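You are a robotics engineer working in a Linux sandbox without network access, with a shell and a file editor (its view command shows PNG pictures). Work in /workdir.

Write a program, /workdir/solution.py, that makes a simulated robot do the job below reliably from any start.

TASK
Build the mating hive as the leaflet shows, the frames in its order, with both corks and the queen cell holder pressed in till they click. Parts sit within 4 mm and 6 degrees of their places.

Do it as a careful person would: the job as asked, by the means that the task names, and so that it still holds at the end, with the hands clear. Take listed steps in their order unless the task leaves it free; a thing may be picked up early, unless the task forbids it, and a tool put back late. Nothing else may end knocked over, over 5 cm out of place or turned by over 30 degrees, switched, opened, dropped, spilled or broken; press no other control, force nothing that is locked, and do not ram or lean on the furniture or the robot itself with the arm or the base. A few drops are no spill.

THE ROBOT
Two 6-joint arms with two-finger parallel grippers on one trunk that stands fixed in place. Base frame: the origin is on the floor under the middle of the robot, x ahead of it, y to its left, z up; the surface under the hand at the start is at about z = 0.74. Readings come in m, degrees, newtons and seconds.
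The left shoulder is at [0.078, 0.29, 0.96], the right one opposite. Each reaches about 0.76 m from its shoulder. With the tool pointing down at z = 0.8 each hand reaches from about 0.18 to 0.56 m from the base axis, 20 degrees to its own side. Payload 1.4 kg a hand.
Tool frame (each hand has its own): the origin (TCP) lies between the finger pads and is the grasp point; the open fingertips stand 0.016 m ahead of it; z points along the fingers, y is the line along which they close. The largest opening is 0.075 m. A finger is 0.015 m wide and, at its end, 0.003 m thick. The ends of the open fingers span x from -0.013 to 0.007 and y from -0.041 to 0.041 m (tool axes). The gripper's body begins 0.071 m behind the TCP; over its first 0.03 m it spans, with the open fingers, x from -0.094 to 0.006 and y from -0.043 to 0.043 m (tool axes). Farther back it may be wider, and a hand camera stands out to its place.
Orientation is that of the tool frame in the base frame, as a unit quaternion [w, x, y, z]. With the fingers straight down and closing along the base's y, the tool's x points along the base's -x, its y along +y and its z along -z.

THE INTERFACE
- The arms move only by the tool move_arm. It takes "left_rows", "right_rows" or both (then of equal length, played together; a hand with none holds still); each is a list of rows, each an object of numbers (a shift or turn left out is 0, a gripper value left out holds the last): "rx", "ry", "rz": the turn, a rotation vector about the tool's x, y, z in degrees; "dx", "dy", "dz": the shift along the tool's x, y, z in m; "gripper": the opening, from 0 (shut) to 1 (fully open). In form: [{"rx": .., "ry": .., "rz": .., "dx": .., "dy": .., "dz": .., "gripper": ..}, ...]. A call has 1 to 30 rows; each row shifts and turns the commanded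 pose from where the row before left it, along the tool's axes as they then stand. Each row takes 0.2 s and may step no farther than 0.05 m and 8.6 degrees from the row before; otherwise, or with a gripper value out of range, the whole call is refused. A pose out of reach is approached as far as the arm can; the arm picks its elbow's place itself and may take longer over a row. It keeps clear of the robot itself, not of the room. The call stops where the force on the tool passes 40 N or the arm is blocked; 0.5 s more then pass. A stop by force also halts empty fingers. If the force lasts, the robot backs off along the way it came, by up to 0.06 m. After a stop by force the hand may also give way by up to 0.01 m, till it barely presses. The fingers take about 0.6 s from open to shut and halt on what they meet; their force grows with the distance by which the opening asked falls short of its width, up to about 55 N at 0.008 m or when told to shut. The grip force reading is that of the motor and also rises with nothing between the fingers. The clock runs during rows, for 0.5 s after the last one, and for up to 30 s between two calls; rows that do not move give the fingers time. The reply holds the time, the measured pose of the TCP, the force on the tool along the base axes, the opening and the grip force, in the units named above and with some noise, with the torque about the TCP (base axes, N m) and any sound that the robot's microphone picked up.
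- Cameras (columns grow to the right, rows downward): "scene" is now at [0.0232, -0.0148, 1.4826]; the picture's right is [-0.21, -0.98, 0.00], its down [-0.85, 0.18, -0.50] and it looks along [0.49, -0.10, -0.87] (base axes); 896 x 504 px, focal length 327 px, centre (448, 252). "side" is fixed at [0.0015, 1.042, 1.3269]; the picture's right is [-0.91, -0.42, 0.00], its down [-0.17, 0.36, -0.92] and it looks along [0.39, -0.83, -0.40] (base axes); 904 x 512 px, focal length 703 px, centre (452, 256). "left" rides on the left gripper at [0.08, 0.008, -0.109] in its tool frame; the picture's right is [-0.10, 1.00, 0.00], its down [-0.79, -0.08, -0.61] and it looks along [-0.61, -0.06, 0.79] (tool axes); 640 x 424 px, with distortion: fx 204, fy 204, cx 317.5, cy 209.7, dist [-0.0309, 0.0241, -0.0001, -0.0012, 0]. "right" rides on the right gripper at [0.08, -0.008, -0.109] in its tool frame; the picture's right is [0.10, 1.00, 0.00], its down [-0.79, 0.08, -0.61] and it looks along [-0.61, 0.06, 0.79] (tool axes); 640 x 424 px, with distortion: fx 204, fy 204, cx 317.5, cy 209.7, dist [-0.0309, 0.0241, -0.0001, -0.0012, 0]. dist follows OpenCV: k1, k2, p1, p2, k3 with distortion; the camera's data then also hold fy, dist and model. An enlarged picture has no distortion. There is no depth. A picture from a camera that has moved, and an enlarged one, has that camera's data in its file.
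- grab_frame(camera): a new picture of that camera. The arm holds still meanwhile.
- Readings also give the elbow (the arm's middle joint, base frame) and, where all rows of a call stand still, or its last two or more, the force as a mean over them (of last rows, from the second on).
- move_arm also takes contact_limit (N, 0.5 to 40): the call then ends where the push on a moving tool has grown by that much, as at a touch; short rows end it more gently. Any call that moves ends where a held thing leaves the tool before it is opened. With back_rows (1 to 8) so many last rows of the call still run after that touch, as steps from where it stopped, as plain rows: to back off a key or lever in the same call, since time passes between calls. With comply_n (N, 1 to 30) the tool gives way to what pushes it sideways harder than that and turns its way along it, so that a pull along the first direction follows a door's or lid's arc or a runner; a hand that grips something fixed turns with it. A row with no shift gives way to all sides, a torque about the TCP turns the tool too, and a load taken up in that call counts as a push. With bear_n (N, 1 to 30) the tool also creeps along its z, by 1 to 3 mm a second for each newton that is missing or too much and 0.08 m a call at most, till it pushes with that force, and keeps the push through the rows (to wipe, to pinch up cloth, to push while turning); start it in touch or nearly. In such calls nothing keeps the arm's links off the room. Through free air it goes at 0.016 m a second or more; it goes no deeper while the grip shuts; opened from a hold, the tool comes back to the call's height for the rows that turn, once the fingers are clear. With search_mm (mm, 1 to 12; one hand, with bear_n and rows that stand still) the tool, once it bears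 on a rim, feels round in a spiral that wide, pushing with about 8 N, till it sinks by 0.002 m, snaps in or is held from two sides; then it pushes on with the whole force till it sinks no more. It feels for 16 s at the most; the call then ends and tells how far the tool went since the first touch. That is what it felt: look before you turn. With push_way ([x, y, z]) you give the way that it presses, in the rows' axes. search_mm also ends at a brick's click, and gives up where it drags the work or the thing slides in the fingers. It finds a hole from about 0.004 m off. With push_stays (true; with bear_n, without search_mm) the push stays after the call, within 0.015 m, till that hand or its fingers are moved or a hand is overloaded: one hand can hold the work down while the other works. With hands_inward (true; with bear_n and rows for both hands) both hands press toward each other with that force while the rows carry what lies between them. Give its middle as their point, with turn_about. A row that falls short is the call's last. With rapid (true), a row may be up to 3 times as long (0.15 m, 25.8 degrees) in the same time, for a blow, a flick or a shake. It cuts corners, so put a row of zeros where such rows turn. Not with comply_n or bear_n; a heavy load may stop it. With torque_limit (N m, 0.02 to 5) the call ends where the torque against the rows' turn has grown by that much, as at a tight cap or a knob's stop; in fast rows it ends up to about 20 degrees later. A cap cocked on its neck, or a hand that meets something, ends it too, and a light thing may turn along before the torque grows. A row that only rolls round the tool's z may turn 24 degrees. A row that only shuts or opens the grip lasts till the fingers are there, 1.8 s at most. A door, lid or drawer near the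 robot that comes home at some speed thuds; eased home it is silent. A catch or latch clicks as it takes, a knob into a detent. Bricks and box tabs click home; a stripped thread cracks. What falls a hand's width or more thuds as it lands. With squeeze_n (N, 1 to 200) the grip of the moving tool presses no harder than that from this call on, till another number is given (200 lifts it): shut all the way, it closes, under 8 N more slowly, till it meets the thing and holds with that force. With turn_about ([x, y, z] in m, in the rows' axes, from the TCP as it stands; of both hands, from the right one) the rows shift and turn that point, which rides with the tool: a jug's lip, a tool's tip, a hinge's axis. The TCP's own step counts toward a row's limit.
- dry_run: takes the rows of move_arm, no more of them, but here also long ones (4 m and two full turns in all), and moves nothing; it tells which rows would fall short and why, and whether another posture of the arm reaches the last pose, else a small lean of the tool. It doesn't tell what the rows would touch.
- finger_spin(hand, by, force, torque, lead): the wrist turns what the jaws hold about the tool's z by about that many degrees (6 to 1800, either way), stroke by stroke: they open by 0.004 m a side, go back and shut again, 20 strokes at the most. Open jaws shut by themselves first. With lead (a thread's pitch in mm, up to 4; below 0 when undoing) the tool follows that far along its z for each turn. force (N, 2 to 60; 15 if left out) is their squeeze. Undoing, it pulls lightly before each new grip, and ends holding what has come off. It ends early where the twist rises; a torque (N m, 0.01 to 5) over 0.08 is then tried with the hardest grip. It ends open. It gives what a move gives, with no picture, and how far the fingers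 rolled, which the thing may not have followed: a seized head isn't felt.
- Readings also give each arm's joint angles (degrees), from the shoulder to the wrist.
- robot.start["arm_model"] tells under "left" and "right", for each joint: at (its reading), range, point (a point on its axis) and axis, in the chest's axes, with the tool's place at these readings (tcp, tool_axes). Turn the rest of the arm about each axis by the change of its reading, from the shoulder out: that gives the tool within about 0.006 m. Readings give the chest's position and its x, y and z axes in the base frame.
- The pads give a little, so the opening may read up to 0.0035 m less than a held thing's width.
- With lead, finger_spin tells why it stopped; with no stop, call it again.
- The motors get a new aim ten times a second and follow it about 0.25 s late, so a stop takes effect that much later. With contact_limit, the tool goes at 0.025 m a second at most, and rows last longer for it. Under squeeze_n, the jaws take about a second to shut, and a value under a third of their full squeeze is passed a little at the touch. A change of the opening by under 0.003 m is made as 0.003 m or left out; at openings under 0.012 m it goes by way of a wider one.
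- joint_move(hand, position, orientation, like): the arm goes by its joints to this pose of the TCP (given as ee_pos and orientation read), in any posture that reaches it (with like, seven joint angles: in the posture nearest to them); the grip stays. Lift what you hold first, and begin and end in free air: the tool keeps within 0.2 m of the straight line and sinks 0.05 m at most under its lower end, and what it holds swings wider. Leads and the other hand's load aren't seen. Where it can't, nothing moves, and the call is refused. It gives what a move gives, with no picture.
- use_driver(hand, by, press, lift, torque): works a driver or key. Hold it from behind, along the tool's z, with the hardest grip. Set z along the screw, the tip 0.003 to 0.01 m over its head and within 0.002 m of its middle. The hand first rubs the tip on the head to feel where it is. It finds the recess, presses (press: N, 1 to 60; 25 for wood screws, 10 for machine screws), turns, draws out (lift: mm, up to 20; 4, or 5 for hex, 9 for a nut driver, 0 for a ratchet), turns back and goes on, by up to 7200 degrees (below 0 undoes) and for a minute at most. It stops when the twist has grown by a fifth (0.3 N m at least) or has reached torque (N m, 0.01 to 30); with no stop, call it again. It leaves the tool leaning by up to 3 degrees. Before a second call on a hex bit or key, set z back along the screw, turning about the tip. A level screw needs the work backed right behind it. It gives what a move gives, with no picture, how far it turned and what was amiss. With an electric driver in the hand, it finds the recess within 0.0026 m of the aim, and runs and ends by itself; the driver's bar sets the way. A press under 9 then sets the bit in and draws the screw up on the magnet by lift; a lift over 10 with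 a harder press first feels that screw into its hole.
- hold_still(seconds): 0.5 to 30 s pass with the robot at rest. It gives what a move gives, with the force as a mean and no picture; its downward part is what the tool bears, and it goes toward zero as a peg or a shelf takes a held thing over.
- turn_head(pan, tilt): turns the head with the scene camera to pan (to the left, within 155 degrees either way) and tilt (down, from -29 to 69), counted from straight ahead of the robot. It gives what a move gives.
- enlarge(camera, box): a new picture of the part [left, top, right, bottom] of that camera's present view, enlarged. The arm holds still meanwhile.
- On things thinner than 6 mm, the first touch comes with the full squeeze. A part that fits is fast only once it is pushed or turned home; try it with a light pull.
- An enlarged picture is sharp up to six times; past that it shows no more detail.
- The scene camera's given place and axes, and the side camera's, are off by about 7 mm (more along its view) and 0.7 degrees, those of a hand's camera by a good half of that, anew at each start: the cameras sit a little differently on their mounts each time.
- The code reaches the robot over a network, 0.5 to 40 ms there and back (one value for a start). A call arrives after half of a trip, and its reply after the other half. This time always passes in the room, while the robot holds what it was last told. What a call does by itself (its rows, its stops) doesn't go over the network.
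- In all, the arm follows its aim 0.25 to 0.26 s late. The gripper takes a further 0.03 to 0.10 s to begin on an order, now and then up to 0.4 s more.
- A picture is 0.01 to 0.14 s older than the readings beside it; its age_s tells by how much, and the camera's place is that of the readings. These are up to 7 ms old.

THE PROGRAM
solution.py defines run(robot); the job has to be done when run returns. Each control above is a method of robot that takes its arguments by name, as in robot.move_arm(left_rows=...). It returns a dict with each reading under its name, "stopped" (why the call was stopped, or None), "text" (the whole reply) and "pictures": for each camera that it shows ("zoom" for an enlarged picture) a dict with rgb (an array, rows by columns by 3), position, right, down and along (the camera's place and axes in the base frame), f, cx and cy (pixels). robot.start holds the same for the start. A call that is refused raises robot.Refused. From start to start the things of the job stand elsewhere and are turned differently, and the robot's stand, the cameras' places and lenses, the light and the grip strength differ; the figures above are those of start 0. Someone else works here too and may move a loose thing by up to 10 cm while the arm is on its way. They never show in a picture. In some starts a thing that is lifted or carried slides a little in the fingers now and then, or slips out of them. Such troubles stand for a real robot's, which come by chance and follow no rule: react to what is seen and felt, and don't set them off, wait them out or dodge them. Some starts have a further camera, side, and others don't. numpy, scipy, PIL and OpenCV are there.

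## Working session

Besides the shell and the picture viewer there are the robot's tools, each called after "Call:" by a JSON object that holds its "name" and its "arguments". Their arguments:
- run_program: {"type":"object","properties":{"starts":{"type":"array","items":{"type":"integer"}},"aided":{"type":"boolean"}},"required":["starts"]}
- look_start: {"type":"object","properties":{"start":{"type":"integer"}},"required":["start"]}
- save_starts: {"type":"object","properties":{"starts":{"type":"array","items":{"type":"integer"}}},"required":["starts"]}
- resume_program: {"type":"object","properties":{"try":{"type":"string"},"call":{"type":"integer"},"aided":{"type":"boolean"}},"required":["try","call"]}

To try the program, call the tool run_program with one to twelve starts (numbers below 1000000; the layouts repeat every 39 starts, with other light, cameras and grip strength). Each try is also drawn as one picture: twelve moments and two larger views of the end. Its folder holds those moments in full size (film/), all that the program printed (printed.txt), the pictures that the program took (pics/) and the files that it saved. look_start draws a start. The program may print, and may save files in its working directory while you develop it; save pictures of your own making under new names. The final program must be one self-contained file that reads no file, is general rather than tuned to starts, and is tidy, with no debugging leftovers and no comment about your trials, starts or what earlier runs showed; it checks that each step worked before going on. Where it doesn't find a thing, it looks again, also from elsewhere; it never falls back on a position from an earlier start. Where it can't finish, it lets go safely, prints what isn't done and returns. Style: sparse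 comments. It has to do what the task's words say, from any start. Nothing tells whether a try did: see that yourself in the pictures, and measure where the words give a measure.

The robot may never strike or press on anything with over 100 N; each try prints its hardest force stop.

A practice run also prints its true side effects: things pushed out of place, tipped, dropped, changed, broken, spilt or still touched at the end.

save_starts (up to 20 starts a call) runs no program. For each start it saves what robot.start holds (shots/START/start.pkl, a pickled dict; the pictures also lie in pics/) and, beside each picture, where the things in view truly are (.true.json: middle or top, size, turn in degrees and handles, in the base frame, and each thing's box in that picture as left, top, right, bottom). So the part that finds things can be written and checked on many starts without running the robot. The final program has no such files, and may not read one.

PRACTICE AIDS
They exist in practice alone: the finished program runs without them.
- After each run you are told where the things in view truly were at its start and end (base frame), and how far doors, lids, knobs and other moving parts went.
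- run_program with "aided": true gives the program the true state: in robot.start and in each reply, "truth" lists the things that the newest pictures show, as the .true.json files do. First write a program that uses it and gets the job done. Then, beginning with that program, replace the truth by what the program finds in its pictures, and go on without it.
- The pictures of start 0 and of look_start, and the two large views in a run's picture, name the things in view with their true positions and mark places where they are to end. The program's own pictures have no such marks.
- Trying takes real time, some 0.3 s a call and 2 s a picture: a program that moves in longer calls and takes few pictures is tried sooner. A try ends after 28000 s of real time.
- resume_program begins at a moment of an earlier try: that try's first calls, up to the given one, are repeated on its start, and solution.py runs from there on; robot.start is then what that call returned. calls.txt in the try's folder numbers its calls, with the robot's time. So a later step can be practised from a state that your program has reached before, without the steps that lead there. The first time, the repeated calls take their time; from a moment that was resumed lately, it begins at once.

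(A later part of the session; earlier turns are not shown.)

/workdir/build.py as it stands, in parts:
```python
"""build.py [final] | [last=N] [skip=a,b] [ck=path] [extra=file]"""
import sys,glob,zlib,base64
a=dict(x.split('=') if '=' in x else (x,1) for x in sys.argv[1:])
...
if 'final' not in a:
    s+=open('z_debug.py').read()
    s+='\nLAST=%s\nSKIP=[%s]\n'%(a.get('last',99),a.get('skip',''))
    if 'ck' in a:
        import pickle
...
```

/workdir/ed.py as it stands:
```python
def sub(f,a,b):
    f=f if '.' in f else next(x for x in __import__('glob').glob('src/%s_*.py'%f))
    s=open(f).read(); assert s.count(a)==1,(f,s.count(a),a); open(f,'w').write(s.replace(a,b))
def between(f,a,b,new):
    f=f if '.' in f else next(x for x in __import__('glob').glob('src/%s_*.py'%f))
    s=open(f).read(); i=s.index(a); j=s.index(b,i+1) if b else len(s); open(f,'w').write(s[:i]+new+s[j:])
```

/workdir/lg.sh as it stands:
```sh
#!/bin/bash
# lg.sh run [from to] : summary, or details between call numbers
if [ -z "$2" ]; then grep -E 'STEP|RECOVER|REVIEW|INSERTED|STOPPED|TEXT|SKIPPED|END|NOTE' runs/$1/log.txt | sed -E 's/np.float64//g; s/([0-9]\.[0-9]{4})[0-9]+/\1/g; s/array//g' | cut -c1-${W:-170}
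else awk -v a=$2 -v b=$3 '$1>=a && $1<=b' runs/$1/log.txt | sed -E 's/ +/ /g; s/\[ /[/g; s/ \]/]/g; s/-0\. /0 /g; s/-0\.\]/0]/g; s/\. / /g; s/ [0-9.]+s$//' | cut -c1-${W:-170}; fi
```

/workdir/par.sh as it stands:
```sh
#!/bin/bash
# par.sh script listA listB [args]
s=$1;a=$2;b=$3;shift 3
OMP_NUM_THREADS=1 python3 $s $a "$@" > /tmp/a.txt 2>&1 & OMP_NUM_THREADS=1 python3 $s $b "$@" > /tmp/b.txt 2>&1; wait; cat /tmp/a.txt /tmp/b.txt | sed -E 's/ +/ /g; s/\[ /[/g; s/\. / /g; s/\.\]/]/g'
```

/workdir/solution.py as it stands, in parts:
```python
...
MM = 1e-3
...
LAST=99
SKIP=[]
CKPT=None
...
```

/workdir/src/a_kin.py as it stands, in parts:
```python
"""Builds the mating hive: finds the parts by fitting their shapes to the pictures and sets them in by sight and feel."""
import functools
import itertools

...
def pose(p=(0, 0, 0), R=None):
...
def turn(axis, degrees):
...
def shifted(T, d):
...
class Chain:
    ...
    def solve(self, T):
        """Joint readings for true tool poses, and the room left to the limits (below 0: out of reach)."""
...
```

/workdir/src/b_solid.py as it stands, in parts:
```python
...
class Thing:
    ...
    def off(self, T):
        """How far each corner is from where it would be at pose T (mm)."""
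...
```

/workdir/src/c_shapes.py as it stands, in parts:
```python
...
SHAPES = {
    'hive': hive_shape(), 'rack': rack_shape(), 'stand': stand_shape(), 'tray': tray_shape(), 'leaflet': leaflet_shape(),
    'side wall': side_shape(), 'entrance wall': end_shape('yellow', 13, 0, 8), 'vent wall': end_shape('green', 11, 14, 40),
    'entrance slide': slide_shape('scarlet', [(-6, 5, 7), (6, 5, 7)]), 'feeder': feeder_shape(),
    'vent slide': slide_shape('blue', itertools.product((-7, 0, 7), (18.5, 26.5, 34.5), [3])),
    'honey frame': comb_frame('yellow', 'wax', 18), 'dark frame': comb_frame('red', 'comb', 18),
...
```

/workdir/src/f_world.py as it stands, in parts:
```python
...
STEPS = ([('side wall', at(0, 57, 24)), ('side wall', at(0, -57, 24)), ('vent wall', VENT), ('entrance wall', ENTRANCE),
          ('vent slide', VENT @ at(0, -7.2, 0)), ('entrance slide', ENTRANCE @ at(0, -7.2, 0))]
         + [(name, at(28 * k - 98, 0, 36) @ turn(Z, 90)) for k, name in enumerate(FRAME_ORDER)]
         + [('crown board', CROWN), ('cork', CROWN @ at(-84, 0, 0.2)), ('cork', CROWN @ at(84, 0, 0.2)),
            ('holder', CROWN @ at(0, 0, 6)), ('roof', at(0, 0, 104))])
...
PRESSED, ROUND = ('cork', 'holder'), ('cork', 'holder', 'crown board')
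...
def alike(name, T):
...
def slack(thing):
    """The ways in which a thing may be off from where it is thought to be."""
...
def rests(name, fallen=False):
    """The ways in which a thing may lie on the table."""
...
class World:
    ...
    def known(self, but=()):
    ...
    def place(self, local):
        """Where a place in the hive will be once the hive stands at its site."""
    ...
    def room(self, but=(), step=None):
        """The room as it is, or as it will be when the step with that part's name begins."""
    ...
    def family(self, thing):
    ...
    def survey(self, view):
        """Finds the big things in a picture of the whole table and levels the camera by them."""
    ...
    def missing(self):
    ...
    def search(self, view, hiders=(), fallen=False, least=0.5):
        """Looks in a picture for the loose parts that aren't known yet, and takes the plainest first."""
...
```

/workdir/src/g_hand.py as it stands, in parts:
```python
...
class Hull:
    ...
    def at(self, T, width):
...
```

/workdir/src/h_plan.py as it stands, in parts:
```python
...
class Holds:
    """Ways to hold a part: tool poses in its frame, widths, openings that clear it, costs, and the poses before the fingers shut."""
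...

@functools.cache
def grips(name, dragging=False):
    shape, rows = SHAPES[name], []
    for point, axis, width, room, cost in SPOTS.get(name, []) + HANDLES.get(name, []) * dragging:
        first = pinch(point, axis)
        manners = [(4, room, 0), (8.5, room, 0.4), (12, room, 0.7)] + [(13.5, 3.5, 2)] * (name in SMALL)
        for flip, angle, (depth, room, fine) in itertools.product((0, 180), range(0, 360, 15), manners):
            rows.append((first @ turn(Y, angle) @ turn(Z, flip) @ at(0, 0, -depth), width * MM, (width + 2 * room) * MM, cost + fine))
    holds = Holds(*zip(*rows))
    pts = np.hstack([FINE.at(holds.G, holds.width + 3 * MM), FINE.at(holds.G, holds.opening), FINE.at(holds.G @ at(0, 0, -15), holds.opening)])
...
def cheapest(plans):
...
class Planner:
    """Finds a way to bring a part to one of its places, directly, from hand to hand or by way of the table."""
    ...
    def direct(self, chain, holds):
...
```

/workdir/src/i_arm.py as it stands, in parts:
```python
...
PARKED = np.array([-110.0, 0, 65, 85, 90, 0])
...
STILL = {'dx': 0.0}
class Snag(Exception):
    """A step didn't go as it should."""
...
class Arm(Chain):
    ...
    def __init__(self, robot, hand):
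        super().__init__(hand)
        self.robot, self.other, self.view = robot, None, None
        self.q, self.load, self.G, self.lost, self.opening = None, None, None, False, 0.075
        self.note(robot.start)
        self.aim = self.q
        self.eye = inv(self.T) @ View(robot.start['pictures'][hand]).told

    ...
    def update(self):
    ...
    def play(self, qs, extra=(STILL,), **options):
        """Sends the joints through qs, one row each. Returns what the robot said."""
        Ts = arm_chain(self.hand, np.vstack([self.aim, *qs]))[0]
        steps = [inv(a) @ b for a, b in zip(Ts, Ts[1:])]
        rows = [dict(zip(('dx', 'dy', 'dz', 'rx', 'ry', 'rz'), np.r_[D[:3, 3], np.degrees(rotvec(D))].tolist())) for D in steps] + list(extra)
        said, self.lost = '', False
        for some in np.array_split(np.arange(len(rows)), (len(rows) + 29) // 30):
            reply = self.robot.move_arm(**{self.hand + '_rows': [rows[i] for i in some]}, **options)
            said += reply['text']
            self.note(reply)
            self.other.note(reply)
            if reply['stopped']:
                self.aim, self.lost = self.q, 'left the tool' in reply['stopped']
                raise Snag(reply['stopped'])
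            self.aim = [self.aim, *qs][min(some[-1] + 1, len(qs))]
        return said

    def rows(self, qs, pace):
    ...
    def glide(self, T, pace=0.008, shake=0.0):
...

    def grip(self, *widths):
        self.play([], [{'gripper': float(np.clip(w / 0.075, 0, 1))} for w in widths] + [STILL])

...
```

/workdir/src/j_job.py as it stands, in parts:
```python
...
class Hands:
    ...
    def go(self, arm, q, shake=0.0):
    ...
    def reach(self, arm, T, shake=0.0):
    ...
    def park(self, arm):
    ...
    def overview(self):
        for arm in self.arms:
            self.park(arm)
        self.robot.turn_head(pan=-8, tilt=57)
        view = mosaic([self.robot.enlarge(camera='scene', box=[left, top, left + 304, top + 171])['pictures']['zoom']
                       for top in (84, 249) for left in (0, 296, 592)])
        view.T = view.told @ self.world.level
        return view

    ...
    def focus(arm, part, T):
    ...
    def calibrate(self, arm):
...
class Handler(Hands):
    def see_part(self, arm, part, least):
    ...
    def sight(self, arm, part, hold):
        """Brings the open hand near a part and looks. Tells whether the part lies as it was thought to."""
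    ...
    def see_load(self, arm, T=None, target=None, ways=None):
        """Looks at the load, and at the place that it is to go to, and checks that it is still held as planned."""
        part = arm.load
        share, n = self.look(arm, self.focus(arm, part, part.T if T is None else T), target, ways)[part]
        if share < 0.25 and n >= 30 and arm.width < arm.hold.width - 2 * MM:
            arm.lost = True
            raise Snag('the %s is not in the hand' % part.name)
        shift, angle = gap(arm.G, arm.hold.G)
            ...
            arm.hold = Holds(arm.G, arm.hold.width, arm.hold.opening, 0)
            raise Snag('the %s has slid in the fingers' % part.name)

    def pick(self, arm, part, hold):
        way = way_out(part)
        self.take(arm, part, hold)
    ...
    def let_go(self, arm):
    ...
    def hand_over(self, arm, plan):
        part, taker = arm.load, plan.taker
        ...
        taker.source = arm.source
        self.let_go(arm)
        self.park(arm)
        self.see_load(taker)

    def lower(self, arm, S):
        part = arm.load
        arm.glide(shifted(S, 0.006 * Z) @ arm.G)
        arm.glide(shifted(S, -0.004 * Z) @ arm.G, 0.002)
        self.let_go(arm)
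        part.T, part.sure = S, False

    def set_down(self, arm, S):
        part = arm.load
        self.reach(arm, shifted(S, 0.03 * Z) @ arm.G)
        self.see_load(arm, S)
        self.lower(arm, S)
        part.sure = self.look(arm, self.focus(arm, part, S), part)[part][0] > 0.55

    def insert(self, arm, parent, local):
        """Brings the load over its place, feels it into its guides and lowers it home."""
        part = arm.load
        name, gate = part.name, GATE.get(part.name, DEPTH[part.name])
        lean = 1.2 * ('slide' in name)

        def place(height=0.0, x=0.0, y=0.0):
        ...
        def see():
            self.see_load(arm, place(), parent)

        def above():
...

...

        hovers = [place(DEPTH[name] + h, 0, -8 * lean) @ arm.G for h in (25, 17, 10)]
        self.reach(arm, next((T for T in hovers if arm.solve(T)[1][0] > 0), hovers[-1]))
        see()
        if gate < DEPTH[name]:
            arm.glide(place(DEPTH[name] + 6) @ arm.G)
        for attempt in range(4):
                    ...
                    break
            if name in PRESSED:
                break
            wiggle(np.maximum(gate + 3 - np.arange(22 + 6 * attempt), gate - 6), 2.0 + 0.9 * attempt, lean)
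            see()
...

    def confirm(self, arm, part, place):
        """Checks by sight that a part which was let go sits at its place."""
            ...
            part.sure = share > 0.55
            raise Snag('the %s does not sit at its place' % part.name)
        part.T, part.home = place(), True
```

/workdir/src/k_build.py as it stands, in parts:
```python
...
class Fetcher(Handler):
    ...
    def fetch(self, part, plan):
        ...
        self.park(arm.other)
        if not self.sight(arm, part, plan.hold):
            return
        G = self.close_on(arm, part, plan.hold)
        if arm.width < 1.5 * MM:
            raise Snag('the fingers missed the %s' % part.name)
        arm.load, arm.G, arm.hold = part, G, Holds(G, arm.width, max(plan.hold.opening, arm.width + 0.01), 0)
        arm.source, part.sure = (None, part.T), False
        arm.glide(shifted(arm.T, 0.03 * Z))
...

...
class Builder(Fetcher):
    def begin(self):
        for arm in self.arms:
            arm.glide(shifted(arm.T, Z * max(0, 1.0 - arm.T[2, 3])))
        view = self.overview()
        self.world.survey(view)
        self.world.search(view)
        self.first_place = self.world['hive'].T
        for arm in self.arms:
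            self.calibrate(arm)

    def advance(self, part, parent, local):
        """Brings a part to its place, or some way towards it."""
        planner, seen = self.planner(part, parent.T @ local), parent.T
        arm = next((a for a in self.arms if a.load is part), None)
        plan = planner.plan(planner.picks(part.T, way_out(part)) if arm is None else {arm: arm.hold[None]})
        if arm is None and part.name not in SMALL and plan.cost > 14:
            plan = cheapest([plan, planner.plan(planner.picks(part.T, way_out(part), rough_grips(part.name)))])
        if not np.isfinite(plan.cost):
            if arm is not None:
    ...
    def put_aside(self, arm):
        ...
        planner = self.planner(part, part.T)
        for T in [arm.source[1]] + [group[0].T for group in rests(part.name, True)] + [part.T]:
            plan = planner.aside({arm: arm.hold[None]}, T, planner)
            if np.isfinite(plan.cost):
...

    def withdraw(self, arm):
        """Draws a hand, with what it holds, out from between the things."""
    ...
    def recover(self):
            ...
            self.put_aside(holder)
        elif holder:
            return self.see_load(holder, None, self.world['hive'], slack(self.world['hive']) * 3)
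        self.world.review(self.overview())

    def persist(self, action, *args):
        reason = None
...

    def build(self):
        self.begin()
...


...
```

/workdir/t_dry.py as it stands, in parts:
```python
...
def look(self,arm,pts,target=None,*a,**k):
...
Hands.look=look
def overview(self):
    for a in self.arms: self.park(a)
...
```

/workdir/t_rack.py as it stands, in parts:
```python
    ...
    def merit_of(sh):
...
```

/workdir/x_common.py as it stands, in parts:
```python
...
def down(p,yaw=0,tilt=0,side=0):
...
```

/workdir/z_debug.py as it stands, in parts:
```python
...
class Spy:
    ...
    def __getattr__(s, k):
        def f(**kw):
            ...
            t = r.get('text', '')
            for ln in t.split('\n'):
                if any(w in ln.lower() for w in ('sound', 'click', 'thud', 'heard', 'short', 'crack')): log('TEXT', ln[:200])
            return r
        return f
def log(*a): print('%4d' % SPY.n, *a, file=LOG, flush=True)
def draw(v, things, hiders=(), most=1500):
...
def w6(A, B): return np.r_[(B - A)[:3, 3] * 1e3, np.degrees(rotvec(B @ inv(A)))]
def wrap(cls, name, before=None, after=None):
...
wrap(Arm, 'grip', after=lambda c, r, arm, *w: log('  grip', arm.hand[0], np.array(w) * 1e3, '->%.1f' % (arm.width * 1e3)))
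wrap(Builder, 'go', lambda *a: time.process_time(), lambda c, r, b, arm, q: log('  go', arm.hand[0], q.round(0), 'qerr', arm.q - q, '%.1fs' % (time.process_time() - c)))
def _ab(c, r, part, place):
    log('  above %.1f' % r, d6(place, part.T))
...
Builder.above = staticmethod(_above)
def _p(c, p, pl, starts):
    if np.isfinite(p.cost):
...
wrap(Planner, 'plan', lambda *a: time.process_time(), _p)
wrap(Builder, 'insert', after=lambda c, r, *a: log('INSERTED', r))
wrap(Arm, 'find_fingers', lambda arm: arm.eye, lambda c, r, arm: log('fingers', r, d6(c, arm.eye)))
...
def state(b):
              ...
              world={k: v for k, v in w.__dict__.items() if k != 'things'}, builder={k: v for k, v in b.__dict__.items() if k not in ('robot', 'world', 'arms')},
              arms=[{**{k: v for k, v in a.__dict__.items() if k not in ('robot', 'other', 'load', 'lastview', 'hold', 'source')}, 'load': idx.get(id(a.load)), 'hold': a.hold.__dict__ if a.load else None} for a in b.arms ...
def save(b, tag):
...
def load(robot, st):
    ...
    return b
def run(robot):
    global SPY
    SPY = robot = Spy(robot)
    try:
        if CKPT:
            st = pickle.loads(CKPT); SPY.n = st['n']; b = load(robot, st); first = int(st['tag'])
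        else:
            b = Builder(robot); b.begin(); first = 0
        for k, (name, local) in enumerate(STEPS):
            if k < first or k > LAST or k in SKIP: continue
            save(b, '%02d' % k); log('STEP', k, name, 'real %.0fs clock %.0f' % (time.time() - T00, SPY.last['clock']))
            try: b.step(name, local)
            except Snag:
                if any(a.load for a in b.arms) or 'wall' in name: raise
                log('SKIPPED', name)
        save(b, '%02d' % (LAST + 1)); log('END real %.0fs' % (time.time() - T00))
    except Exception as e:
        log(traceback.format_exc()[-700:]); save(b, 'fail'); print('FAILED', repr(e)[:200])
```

View /tmp/leaf.jpg

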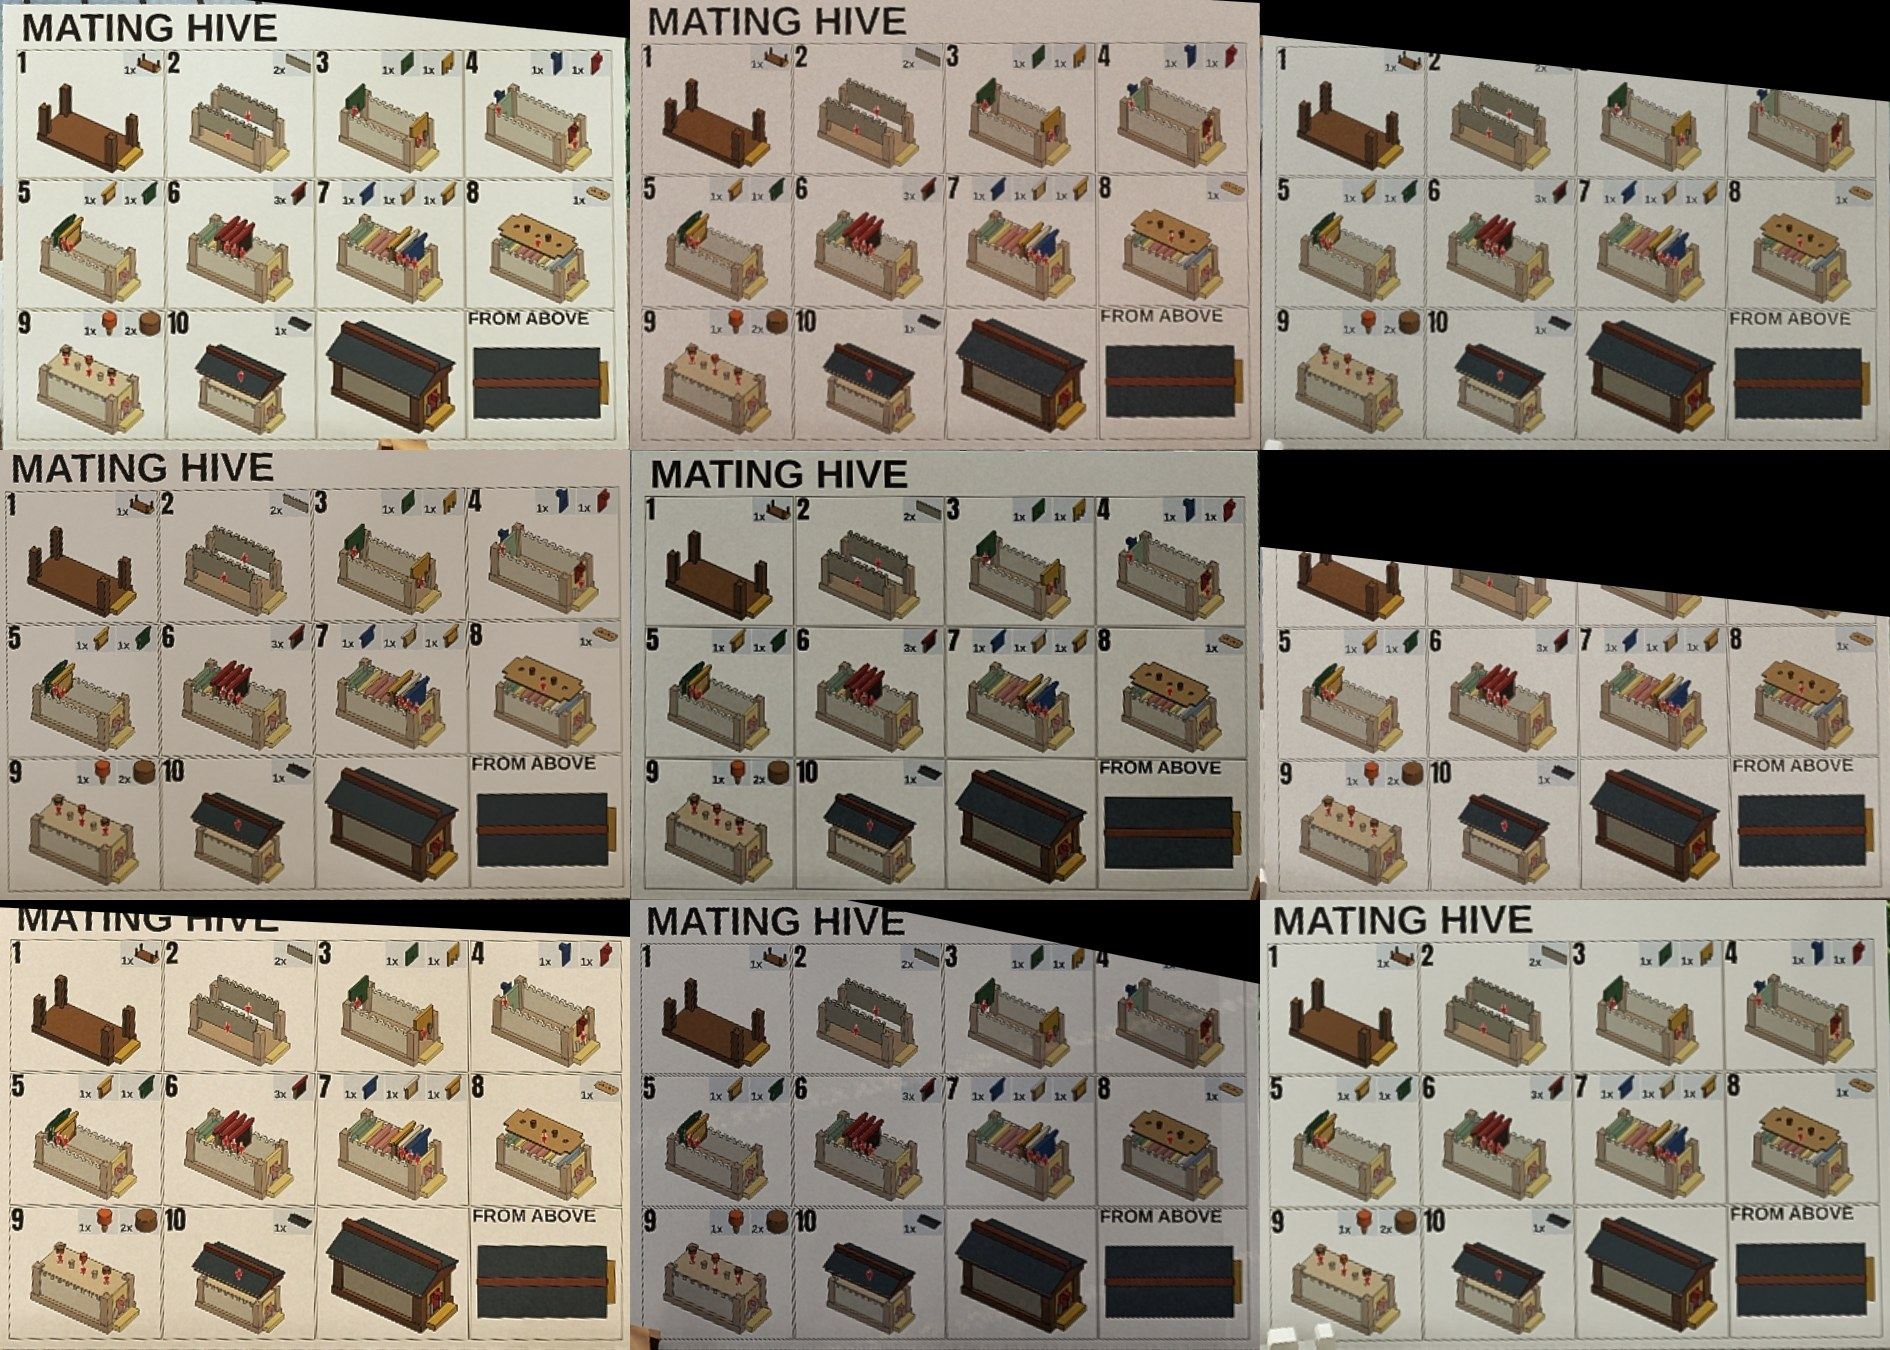

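```bash
cd /workdir; cp -r src src_old3; cat > e1.py <<'E'
from ed import *
# arm: clicks
sub('i',"self.q, self.load, self.G, self.lost, self.opening = None, None, None, False, 0.075","self.q, self.load, self.G, self.opening, self.lost, self.clicked = None, None, None, 0.075, False, False")
sub('i','''"""Sends the joints through qs, one row each. Returns what the robot said."""''','''"""Sends the joints through qs, one row each."""''')
sub('i',"        said, self.lost = '', False\n","        self.lost = False\n")
sub('i',"            said += reply['text']\n","            self.clicked |= 'click' in reply['text']\n")
sub('i',"        return said\n","")
sub('i',"    def grip(self, *widths):",'''    def bear(self, force, **options):
        """Presses straight down."""
        self.play([], [STILL] * 12, bear_n=force, push_way=(-self.T[2, :3]).tolist(), **options)
        self.aim = self.q

    def grip(self, *widths):''')
# plan
sub('h',"@functools.cache\ndef outline",'''@functools.cache
def pushes(name):
    """Poses of the shut fingers with their tips on the top of a part."""
    return Holds(*zip(*[(pose(Z * SHAPES[name].high[2], turn(Z, yaw) @ turn(Y, 180 + lean)) @ at(0, 0, -16), 0, 0, abs(lean) / 5)
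                        for yaw in range(0, 360, 15) for lean in (-30, -20, -10, 0, 10, 20, 30)]))


@functools.cache
def outline''')
# job
sub('j',"    def overview(self):","    def overview(self, pan=-8, tilt=57):")
sub('j',"self.robot.turn_head(pan=-8, tilt=57)","self.robot.turn_head(pan=pan, tilt=tilt)")
sub('j','''        """Looks at the load, and at the place that it is to go to, and checks that it is still held as planned."""
        part = arm.load
        share, n = self.look(arm, self.focus(arm, part, part.T if T is None else T), target, ways)[part]
''','''        """Checks by sight that the load is still held as planned. Tells whether the thing that it is to go to is in its place."""
        part = arm.load
        shares = self.look(arm, self.focus(arm, part, part.T if T is None else T), target, ways)
        share, n = shares[part]
''')
sub('j','''            raise Snag('the %s has slid in the fingers' % part.name)
''','''            raise Snag('the %s has slid in the fingers' % part.name)
        kin = {t: shares[t] for t in self.world.family(target) if t in shares} if target else {}
        return sum(n for _, n in kin.values()) < 40 or merit_of(kin) > 0.3
''')
sub('j','''            self.see_load(arm, place(), parent)
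''','''            if not self.see_load(arm, place(), parent):
                raise Snag('the hive is not where it was')
''')
sub('j','''        self.reach(arm, next((T for T in hovers if arm.solve(T)[1][0] > 0), hovers[-1]))
        see()
''','''        self.reach(arm, next((T for T in hovers if arm.solve(T)[1][0] > 0), hovers[-1]))
        see()
        arm.source, arm.clicked = (self.world['hive'], place()), False
''')
sub('j','''        if name in PRESSED:
            self.press(arm)
''','''        if name in PRESSED:
            arm.bear(25 if arm.T[2, 2] < -0.9 else 12, search_mm=4)
''')
between('j',"        self.let_go(arm)\n        self.confirm(arm, part, place)","    def confirm",'''        self.let_go(arm)
        self.confirm(arm, part, place)
        part.home = arm.clicked or name not in PRESSED

    def press(self, part, place):
        """Presses on a part that sits in its hole with the shut fingertips, till it clicks."""
        planner = Planner(self.arms, self.room([part]), part.name, [place], [0.03 * Z], None)
        plan = cheapest(planner.direct(arm, pushes(part.name)) for arm in self.arms)
        if not np.isfinite(plan.cost):
            raise Snag('no way to press the %s' % part.name)
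        arm = plan.chain
        self.park(arm.other)
        self.reach(arm, shifted(part.T @ plan.hold.G, 0.035 * Z))
        arm.grip(0)
        arm.clicked, arm.opening = False, 0
        for height in (0.015, 0.006):
            self.see_part(arm, part, 0.2)
            arm.glide(pose(part.T[:3, 3] + height * Z, place) @ plan.hold.G, shake=0.5)
        arm.bear(30)
        arm.glide(shifted(arm.T, 0.03 * Z))
        self.see_part(arm, part, 0.2)
        part.home = arm.clicked or np.linalg.norm((part.T - place)[:3, 3]) < 2 * MM

''')
sub('j',"        part.T, part.home = place(), True\n","        part.T = place()\n")
# build
between('k',"    def begin(self):","    def advance",'''    def begin(self):
        world = self.world
        for arm in self.arms:
            arm.glide(shifted(arm.T, Z * max(0, 1.0 - arm.T[2, 3])))
        for pan, tilt in ((-8, 57), (-16, 53), (2, 53)):
            view = self.overview(pan, tilt)
            world.survey(view)
            if all(world[name] for name in ('hive', 'stand', 'rack', 'roof', 'crown board')):
                break
        if not world['hive']:
            raise Snag('the hive is not to be seen')
        world.search(view)
        self.first_place = world['hive'].T
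        for arm in self.arms:
            self.calibrate(arm)

''')
sub('k','''        arm = next((a for a in self.arms if a.load is part), None)
        plan =''','''        arm = next((a for a in self.arms if a.load is part), None)
        there = part.base is self.world['hive'] and np.linalg.norm((part.T - parent.T @ local)[:2, 3]) < 4 * MM
        if there and part.name in PRESSED and part.T[2, 2] > 0.98:
            return self.press(part, parent.T @ local)
        plan =''')
sub('k','''            if not self.sight(arm, part, plan.hold):
                return
            self.pick(arm, part, plan.hold)
''','''            if not self.sight(arm, part, plan.hold):
                return
            part.home = there and any(np.abs(part.off(T)).max() < 2.5 for T in alike(part.name, parent.T @ local))
            if part.home:
                return
            self.pick(arm, part, plan.hold)
''')
sub('k','''        elif holder:
            return self.see_load(holder, None, self.world['hive'], slack(self.world['hive']) * 3)
''','''        elif holder:
            if self.see_load(holder, None, self.world['hive'], slack(self.world['hive']) * 3):
                return
            self.go(holder, PARKED)
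''')
between('k',"    def build(self):","\n\ndef run",'''    def finish(self):
        """Lets go of what is still held and takes the hands away."""
        for arm in sorted(self.arms, key=lambda a: a.load is not None):
            with contextlib.suppress(Snag, self.robot.Refused):
                if arm.load is not None:
                    self.withdraw(arm)
                if arm.load is not None:
                    self.put_aside(arm)
                self.park(arm)

    def build(self):
        left = list(STEPS)
        try:
            self.begin()
            with contextlib.suppress(Snag):
                self.persist(self.prepare)
            while left:
                self.persist(self.step, *left[0])
                left.pop(0)
        except (Snag, self.robot.Refused) as snag:
            print('Stopped: %s. Not in place: %s.' % (snag, ', '.join(name for name, _ in left)))
        self.finish()
''')
sub('a',"import functools\n","import contextlib\nimport functools\n")
E
PYTHONPATH=. python3 e1.py; grep -n -A4 "^def pose\|^def merit_of\|def off" src/*.py | cut -c1-200; python3 - <<'E'
import pickle,glob
for s in (0,1):
    d=pickle.load(open('/workdir/shots/%d/start.pkl'%s,'rb')); print({k:v for k,v in d.items() if k in('left_ee_pos','right_ee_pos')}, list(d))
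print(len(glob.glob('/workdir/shots/*')))
E
```

```text
src/a_kin.py:35:def pose(p=(0, 0, 0), R=None):
src/a_kin.py-36-    T = np.eye(4)
src/a_kin.py-37-    T[:3, 3] = p
src/a_kin.py-38-    if R is not None:
src/a_kin.py-39-        T[:3, :3] = R[:3, :3]
--
src/a_kin.py:162:    def offset(self):
src/a_kin.py-163-        return self.error[:6] + self.error[6:12]
src/a_kin.py-164-
src/a_kin.py-165-    @property
src/a_kin.py-166-    def shift(self):
--
src/b_solid.py:123:    def off(self, T):
src/b_solid.py-124-        """How far each corner is from where it would be at pose T (mm)."""
src/b_solid.py-125-        return (self.corners - carry(T, self.shape.corners)) / MM
--
src/d_see.py:227:def merit_of(shares):
src/d_see.py-228-    shares = np.array(list(shares.values())).reshape(-1, 2)
src/d_see.py-229-    return shares[:, 0] @ shares[:, 1] / (shares[:, 1].sum() + 8)
src/d_see.py-230-
src/d_see.py-231-
{'left_ee_pos': [0.3009, 0.1453, 1.0082], 'right_ee_pos': [0.3174, -0.1084, 0.9741]} ['stopped', 'text', 'clock', 'left_ee_pos', 'left_orientation', 'left_contact_force', 'left_wrist_torque', 'left_gripper_width', 'left_grasp_force', 'left_joint angles', 'left_elbow', 'right_ee_pos', 'right_orientation', 'right_contact_force', 'right_wrist_torque', 'right_gripper_width', 'right_grasp_force', 'right_joint angles', 'right_elbow', 'chest position', 'chest axes', 'head pan, tilt', 'pictures', 'arm_model']
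{'left_ee_pos': [0.2954, 0.1567, 0.9742], 'right_ee_pos': [0.3013, -0.146, 0.974]} ['stopped', 'text', 'clock', 'left_ee_pos', 'left_orientation', 'left_contact_force', 'left_wrist_torque', 'left_gripper_width', 'left_grasp_force', 'left_joint angles', 'left_elbow', 'right_ee_pos', 'right_orientation', 'right_contact_force', 'right_wrist_torque', 'right_gripper_width', 'right_grasp_force', 'right_joint angles', 'right_elbow', 'chest position', 'chest axes', 'head pan, tilt', 'pictures', 'arm_model']
20
```

```bash
cd /workdir; cat > e2.py <<'E'
from ed import *
sub('k',"        for T in [arm.source[1]] + [group[0].T for group in rests(part.name, True)] + [part.T]:\n","        poses = [group[0].T for group in rests(part.name, True)]\n        for T in poses + [part.T] if part.sure else [part.T] + poses:\n")
sub('j','''            raise Snag('the %s does not sit at its place' % part.name)
        part.T = place()
''','''            raise Snag('the %s does not sit at its place' % part.name)
        if arm.clicked or part.name not in PRESSED:
            part.T, part.home = place(), True
''')
sub('j',"        part.home = arm.clicked or name not in PRESSED\n","")
D='z_debug.py'
sub(D,'''            for ln in t.split('\\n'):
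                if any(w in ln.lower() for w in ('sound', 'click', 'thud', 'heard', 'short', 'crack')): log('TEXT', ln[:200])
''','''            if 'bear_n' in kw: log('BEAR', {k: v for k, v in kw.items() if 'rows' not in k}, [ln[:400] for ln in t.split('\\n') if not ln.startswith(('left_', 'right_', 'chest', 'head', 'clock'))])
            else:
                for ln in t.split('\\n'):
                    if any(w in ln.lower() for w in ('sound', 'click', 'thud', 'heard', 'short', 'crack')): log('TEXT', ln[:200])
''')
sub(D,"lambda c, r, b, arm, q: log('  go'","lambda c, r, b, arm, q, *a: log('  go'")
between(D,"def _ab(c","def _p(c","""wrap(Arm, 'bear', lambda arm, *a, **k: arm.T, lambda c, r, arm, *a, **k: log('  bear moved', w6(c, arm.T), 'F', arm.force, 'tool z', arm.T[:3, 2], 'w %.1f' % (arm.width * 1e3)))
def note(name):
    wrap(Builder, name, lambda b, *a: log('NOTE', name, *[getattr(x, 'name', getattr(x, 'hand', '')) for x in a], *[x.centre * 1e3 for x in a if isinstance(x, Thing)], *[x for x in a if isinstance(x, list) and len(x) < 3]))
for _n in ('fetch', 'shove', 'scan', 'press', 'put_aside', 'hand_over', 'set_down', 'finish', 'prepare'): note(_n)
wrap(Slider, 'best', after=lambda c, p, sl, *a: log('NOTE slide', p.kind, p.cost, p.chain and p.chain.hand, p.S is not None and w6(sl.thing.T, p.S)))
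def _cf(b, arm, part, place): log('  before confirm', w6(place(), part.T)); return place
wrap(Builder, 'confirm', _cf)
def _se(c, r, w, view, *a, **k):
    log('NOTE search', [(t.name, t.centre * 1e3, t.T[2, :3], t.sure) for t in w.things if t not in c], 'missing', w.missing())
    Image.fromarray(draw(view, w.known(), most=400)).save('s%04d.jpg' % SPY.n, quality=85)
wrap(World, 'search', lambda w, *a, **k: list(w.things), _se)
""")
sub(D,"wrap(Builder, 'insert', after=lambda c, r, *a: log('INSERTED', r))","wrap(Builder, 'insert', after=lambda c, r, b, arm, *a: log('INSERTED', 'clicked' * arm.clicked))")
sub(D,"('robot', 'other', 'load', 'lastview', 'hold', 'source')}","('robot', 'other', 'load', 'lastview', 'view', 'hold', 'source')}")
between(D,"def run(robot):",None,'''def run(robot):
    global SPY
    skip = SKIP + PER.get(tuple(robot.start['left_ee_pos']), [])
    SPY = robot = Spy(robot)
    try:
        if CKPT:
            st = pickle.loads(CKPT); SPY.n = st['n']; b = load(robot, st); first = int(st['tag'])
        else:
            b = Builder(robot); b.begin(); first = -1
        if first < 0:
            save(b, '-1')
            try: b.persist(b.prepare)
            except Snag as e: log('SKIPPED prepare', e)
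        for k, (name, local) in enumerate(STEPS):
            if k < first or k > LAST or k in skip: continue
            save(b, '%02d' % k); log('STEP', k, name, 'real %.0fs clock %.0f' % (time.time() - T00, SPY.last['clock']))
            try: b.persist(b.step, name, local)
            except Snag as e:
                if any(a.load for a in b.arms) or 'wall' in name or 'crown' in name: raise
                log('SKIPPED', name, e); print('SKIPPED', name)
        save(b, '%02d' % (LAST + 1))
    except Exception as e:
        log('FAILED', traceback.format_exc()[-900:]); save(b, 'fail'); print('FAILED', repr(e)[:200])
    b.finish()
    log('END real %.0fs' % (time.time() - T00), [(t.name, t.centre * 1e3) for t in b.world.known() if t.name in ('hive', 'roof')])
''')
sub('build.py',"    if 'ck' in a:","""    import pickle
    s+='PER=%r\\n'%{tuple(pickle.load(open('shots/%s/start.pkl'%k,'rb'))['left_ee_pos']):v for k,v in eval(a.get('per','{}')).items()}
    if 'ck' in a:""")
sub('lg.sh',"SKIPPED|END|NOTE","SKIPPED|END|NOTE|BEAR|FAILED|Error")
E
PYTHONPATH=. python3 e2.py; cat t_dry.py
```

```text
"""t_dry.py starts [first last] : kinematic run of the executor on saved worlds"""
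exec(open('t_plan.py').read().split("if __name__")[0])
import traceback
class R:
    start=pickle.load(open('shots/3/start.pkl','rb')); Refused=KeyboardInterrupt
ST={'calls':0,'pics':0}
def play(self,qs,extra=(STILL,),**o):
    ST['calls']+=(len(qs)+len(extra)+29)//30
    if len(qs): self.aim=self.q=qs[-1]
    for e in extra:
        if 'gripper' in e: self.width=max(e['gripper']*0.075,getattr(self,'expect',0) if e['gripper']==0 and self.opening or self.load is not None else 0)
    if o: self.aim=self.q=self.solve(shifted(self.T,-0.01*Z))[0][0]
    self.update(); return 'click'
Arm.play=play
def look(self,arm,pts,target=None,*a,**k):
    ST['pics']+=1
    return {t:(1,100) for t in self.world.things}
Hands.look=look
def overview(self):
    for a in self.arms: self.park(a)
Hands.overview=overview; World.review=lambda *a:None
def scan(self,names):
    for t in self.world.things: t.sure=True
Builder.scan=scan
_co=Builder.close_on
def close_on(self,arm,part,hold,*a,**k):
    arm.expect=hold.width; return _co(self,arm,part,hold,*a,**k)
Builder.close_on=close_on
_pl=Planner.plan;OUT=[]
def plan(self,*a,**k):
    global name
    name=self.name; p=_pl(self,*a,**k)
    if 'easy' not in [f.name for f in traceback.extract_stack()]: OUT.append(desc(p))
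    return p
Planner.plan=plan
_fe=Builder.fetch
def fetch(self,part,p):
    OUT.append('FETCH %s %s->%s %s h%.1f'%(part.name,(part.centre[:2]*1e3).round(),(p.S[:2,3]*1e3).round(),desc(p),p.hold.cost)); return _fe(self,part,p)
Builder.fetch=fetch
_be=Slider.best
def best(s,*a):
    p=_be(s,*a);OUT.append(str(p.kind));return p
Slider.best=best
_sh=Builder.shove
def shove(self,t,h,g):
    T=t.T;r=_sh(self,t,h,g)
    OUT.append('SHOVE %s %s %s %+.0fdeg %.1f>%.1f'%(t.name,(T[:2,3]*1e3).round(),((t.T-T)[:2,3]*1e3).round(),np.degrees(rotvec(t.T@inv(T))[2]),h(T[None])[0],h(t.T[None])[0]) if r else 'noshove %s'%t.name);return r
Builder.shove=shove
_ro=route;RT=[]
def route(*a):
    t=time.time();r=_ro(*a);RT.append((time.time()-t,len(r)));return r
def mk(s):
    b=Builder(R); b.world=mkworld(s); b.first_place=b.world['hive'].T
    for a in b.arms: a.q=a.aim=PARKED; a.update()
    return b
if __name__=='__main__':
  for s in map(int,sys.argv[1].split(',')):
    b=mk(s);hive=b.world['hive'];print('== start',s,hive.T[:2,3].round(3))
    for k,(nm,P) in [(-1,('prepare',None))]+list(enumerate(STEPS)):
        t0=time.time();OUT.clear();ST.update(calls=0,pics=0);err=''
        if k>=0 and not [t for t in b.world.things if t.name==nm and not t.home]: continue
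        try:
            if len(sys.argv)>2 and k>=0 and not int(sys.argv[2])<=k<=int(sys.argv[3]): raise KeyError
            b.step(nm,P) if k>=0 else b.prepare()
        except (Snag,KeyError) as e:
            err='FAIL %s @%s'%(e,[f.name for f in traceback.extract_tb(e.__traceback__)][2:]) if isinstance(e,Snag) else None
            part=k>=0 and (next((a.load for a in b.arms if a.load),None) or [t for t in b.world.things if t.name==nm and not t.home][0])
            for a in b.arms: a.load=None; a.q=a.aim=PARKED; a.update()
            if part: part.T=hive.T@P;part.base=hive;part.home=True
        if k==18 and "m" in os.environ: print(__import__("resource").getrusage(0).ru_maxrss>>10,"MB")
        if err or err=='' and ('v' in os.environ or any(o[:5] in('FETCH','SHOVE') for o in OUT)): print('%-14s'%nm,' > '.join(OUT),ST['calls'],ST['pics'],'%.0fs'%(time.time()-t0),err,flush=True)
```

```bash
cd /workdir; python3 - <<'E'
from ed import *
sub('t_dry.py',"self.update(); return 'click'","self.update(); self.clicked|=bool(o) and 'search_mm' not in o")
sub('t_dry.py',"def overview(self):","def overview(self,*a):")
E
v=1 ./par.sh t_dry.py 0,3 5,2 2>&1 | cut -c1-200 | grep -v "frame\|feeder\|dummy" | tail -50
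```

```text
side wall L(-84,-2,91)x hand over 13.6 32 15 2s 
side wall L(-56,-3,91)x place 5.3 t45 r23 20 9 0s 
vent wall L(1,0,78)y set down 9.2 > L(-19,0,79)y place 1.5 t45 r26 31 14 2s 
entrance wall L(2,0,79)y set down 7.0 > R(2,0,79)y place 0.4 t30 r41 34 14 2s 
vent slide R(0,-2,51)x hand over 7.8 26 13 1s 
entrance slide R(0,-3,52)x hand over 11.1 45 18 2s 
crown board R(42,1,18)x place 0.1 t14 r22 13 8 1s 
cork R(3,0,17)y place 2.4 t45 r29 20 10 1s 
cork R(1,1,18)y place 1.8 t14 r22 14 8 1s FAIL out of reach of the right arm @['advance', 'press', 'glide', 'line']
holder L(4,0,10)y set down 9.0 > R(3,0,11)y place 2.3 t45 r19 39 16 2s 
roof R(0,0,62)y place 2.3 t29 r10 15 8 1s 
== start 3 [0.45 -0.15]
prepare FETCH vent slide [210 -258]->[289 -4] R(0,-1,54)x set down 9.3 h4.3 > FETCH entrance slide [336 -99]->[349 26] L(0,4,55)x set down 7.1 h1.5 > FETCH holder [195 -415]->[335 -306] R(5,3,8)y set 
side wall R(84,-3,91)x place 6.7 t45 r67 18 9 1s 
side wall R(0,0,83)y place 2.5 t45 r29 17 8 0s 
vent wall L(-2,0,79)y place 0.4 t30 r27 19 8 0s 
entrance wall L(2,0,79)y set down 7.2 > R(2,0,79)y place 0.4 t30 r48 34 14 2s 
vent slide R(0,-3,38)x hand over 7.7 27 13 1s 
entrance slide L(0,-3,38)x hand over 7.4 28 13 1s 
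crown board R(42,-1,18)x place 0.1 t15 r33 13 8 0s 
cork R(-1,-2,17)x place 2.1 t30 r13 21 10 1s 
cork R(1,0,18)y place 1.8 t15 r26 20 10 1s 
holder R(3,0,11)y place 2.4 t60 r37 22 10 1s 
roof R(0,0,62)y place 0.8 t15 r16 15 8 1s 
== start 5 [0.49 -0.28]
prepare FETCH cork [606 -369]->[264 -195] R(-1,2,17)x set down 9.9 h1.9 14 4 6s 
side wall R(0,-3,91)x place 4.5 t45 r65 17 9 1s 
side wall R(0,-3,91)x place 4.8 t45 r52 17 9 0s 
vent wall R(3,0,85)y place 3.2 t45 r66 17 8 1s 
entrance wall L(3,0,79)y set down 7.1 > R(1,0,78)y place 0.1 t14 r18 36 14 3s 
vent slide R(0,0,40)x hand over 7.3 27 13 1s 
entrance slide R(0,0,54)x hand over 14.6 43 18 1s 
crown board R(-42,1,18)x place 0.1 t14 r34 13 8 1s 
cork R(0,0,18)y place 0.7 t0 r15 13 7 1s FAIL out of reach of the right arm @['advance', 'press', 'reach']
cork R(0,0,18)y place 1.8 t0 r18 21 10 0s 
holder R(4,0,10)y set down 14.0 > R(4,0,10)y place 2.6 t75 r23 29 13 1s FAIL out of reach of the right arm @['advance', 'press', 'reach']
roof NONE > NONE > push > SHOVE roof [659 -717] [48 63] -23deg 102.4>70.1 > NONE > NONE > push > SHOVE roof [707 -654] [57 44] -19deg 70.1>39.5 > NONE > NONE > drag > SHOVE roof [764 -610] [-265 44] +
== start 2 [0.49 -0.14]
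prepare FETCH cork [600 -261]->[297 -332] R(0,0,14)y set down 12.5 h5.2 > push > SHOVE cork [621 -8] [-19 20] +27deg 40.7>38.6 > push > SHOVE cork [603 12] [-13 22] +25deg 38.6>36.1 36 8 13s 
side wall L(84,-3,91)x hand over 13.6 33 15 2s 
side wall L(-28,-3,91)x place 4.9 t45 r18 20 9 1s 
vent wall L(-2,0,79)y place 1.3 t30 r9 18 8 0s 
entrance wall L(0,0,78)y set down 6.3 > R(1,0,78)y place 0.1 t15 r21 34 14 2s 
vent slide R(0,0,40)x hand over 7.3 27 13 1s 
entrance slide L(0,0,40)x hand over 7.5 29 13 1s 
crown board R(-42,-1,18)x place 0.1 t15 r32 13 8 0s 
cork L(2,1,17)y place 2.6 t45 r40 19 7 1s FAIL out of reach of the right arm @['advance', 'press', 'reach']
cork R(-1,1,18)y place 2.8 t15 r23 14 7 1s FAIL out of reach of the right arm @['advance', 'press', 'reach']
holder R(4,0,8)y set down 9.0 > R(4,0,10)y place 2.7 t75 r33 28 13 1s FAIL out of reach of the right arm @['advance', 'press', 'reach']
roof R(0,0,62)y place 1.9 t45 r22 15 8 1s 
```

```bash
cd /workdir; python3 - <<'E'
from ed import *
sub('j',"self.reach(arm, shifted(part.T @ plan.hold.G, 0.035 * Z))","self.reach(arm, shifted(place, 0.035 * Z) @ plan.hold.G)")
E
./par.sh t_dry.py 0 2 2>&1 | cut -c1-200 | tail -20
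python3 build.py skip=2,3,4,5,6,7,8,9,10,11,12,13 && ls -la solution.py
```

```text
== start 0 [0.54 -0.13]
== start 2 [0.49 -0.14]
prepare FETCH cork [600 -261]->[284 -313] R(0,0,14)y set down 12.6 h5.2 > push > SHOVE cork [621 -8] [-14 43] +36deg 40.7>37.8 25 6 11s 
-rw-r--r-- 1 agent agent 130272 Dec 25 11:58 solution.py
```

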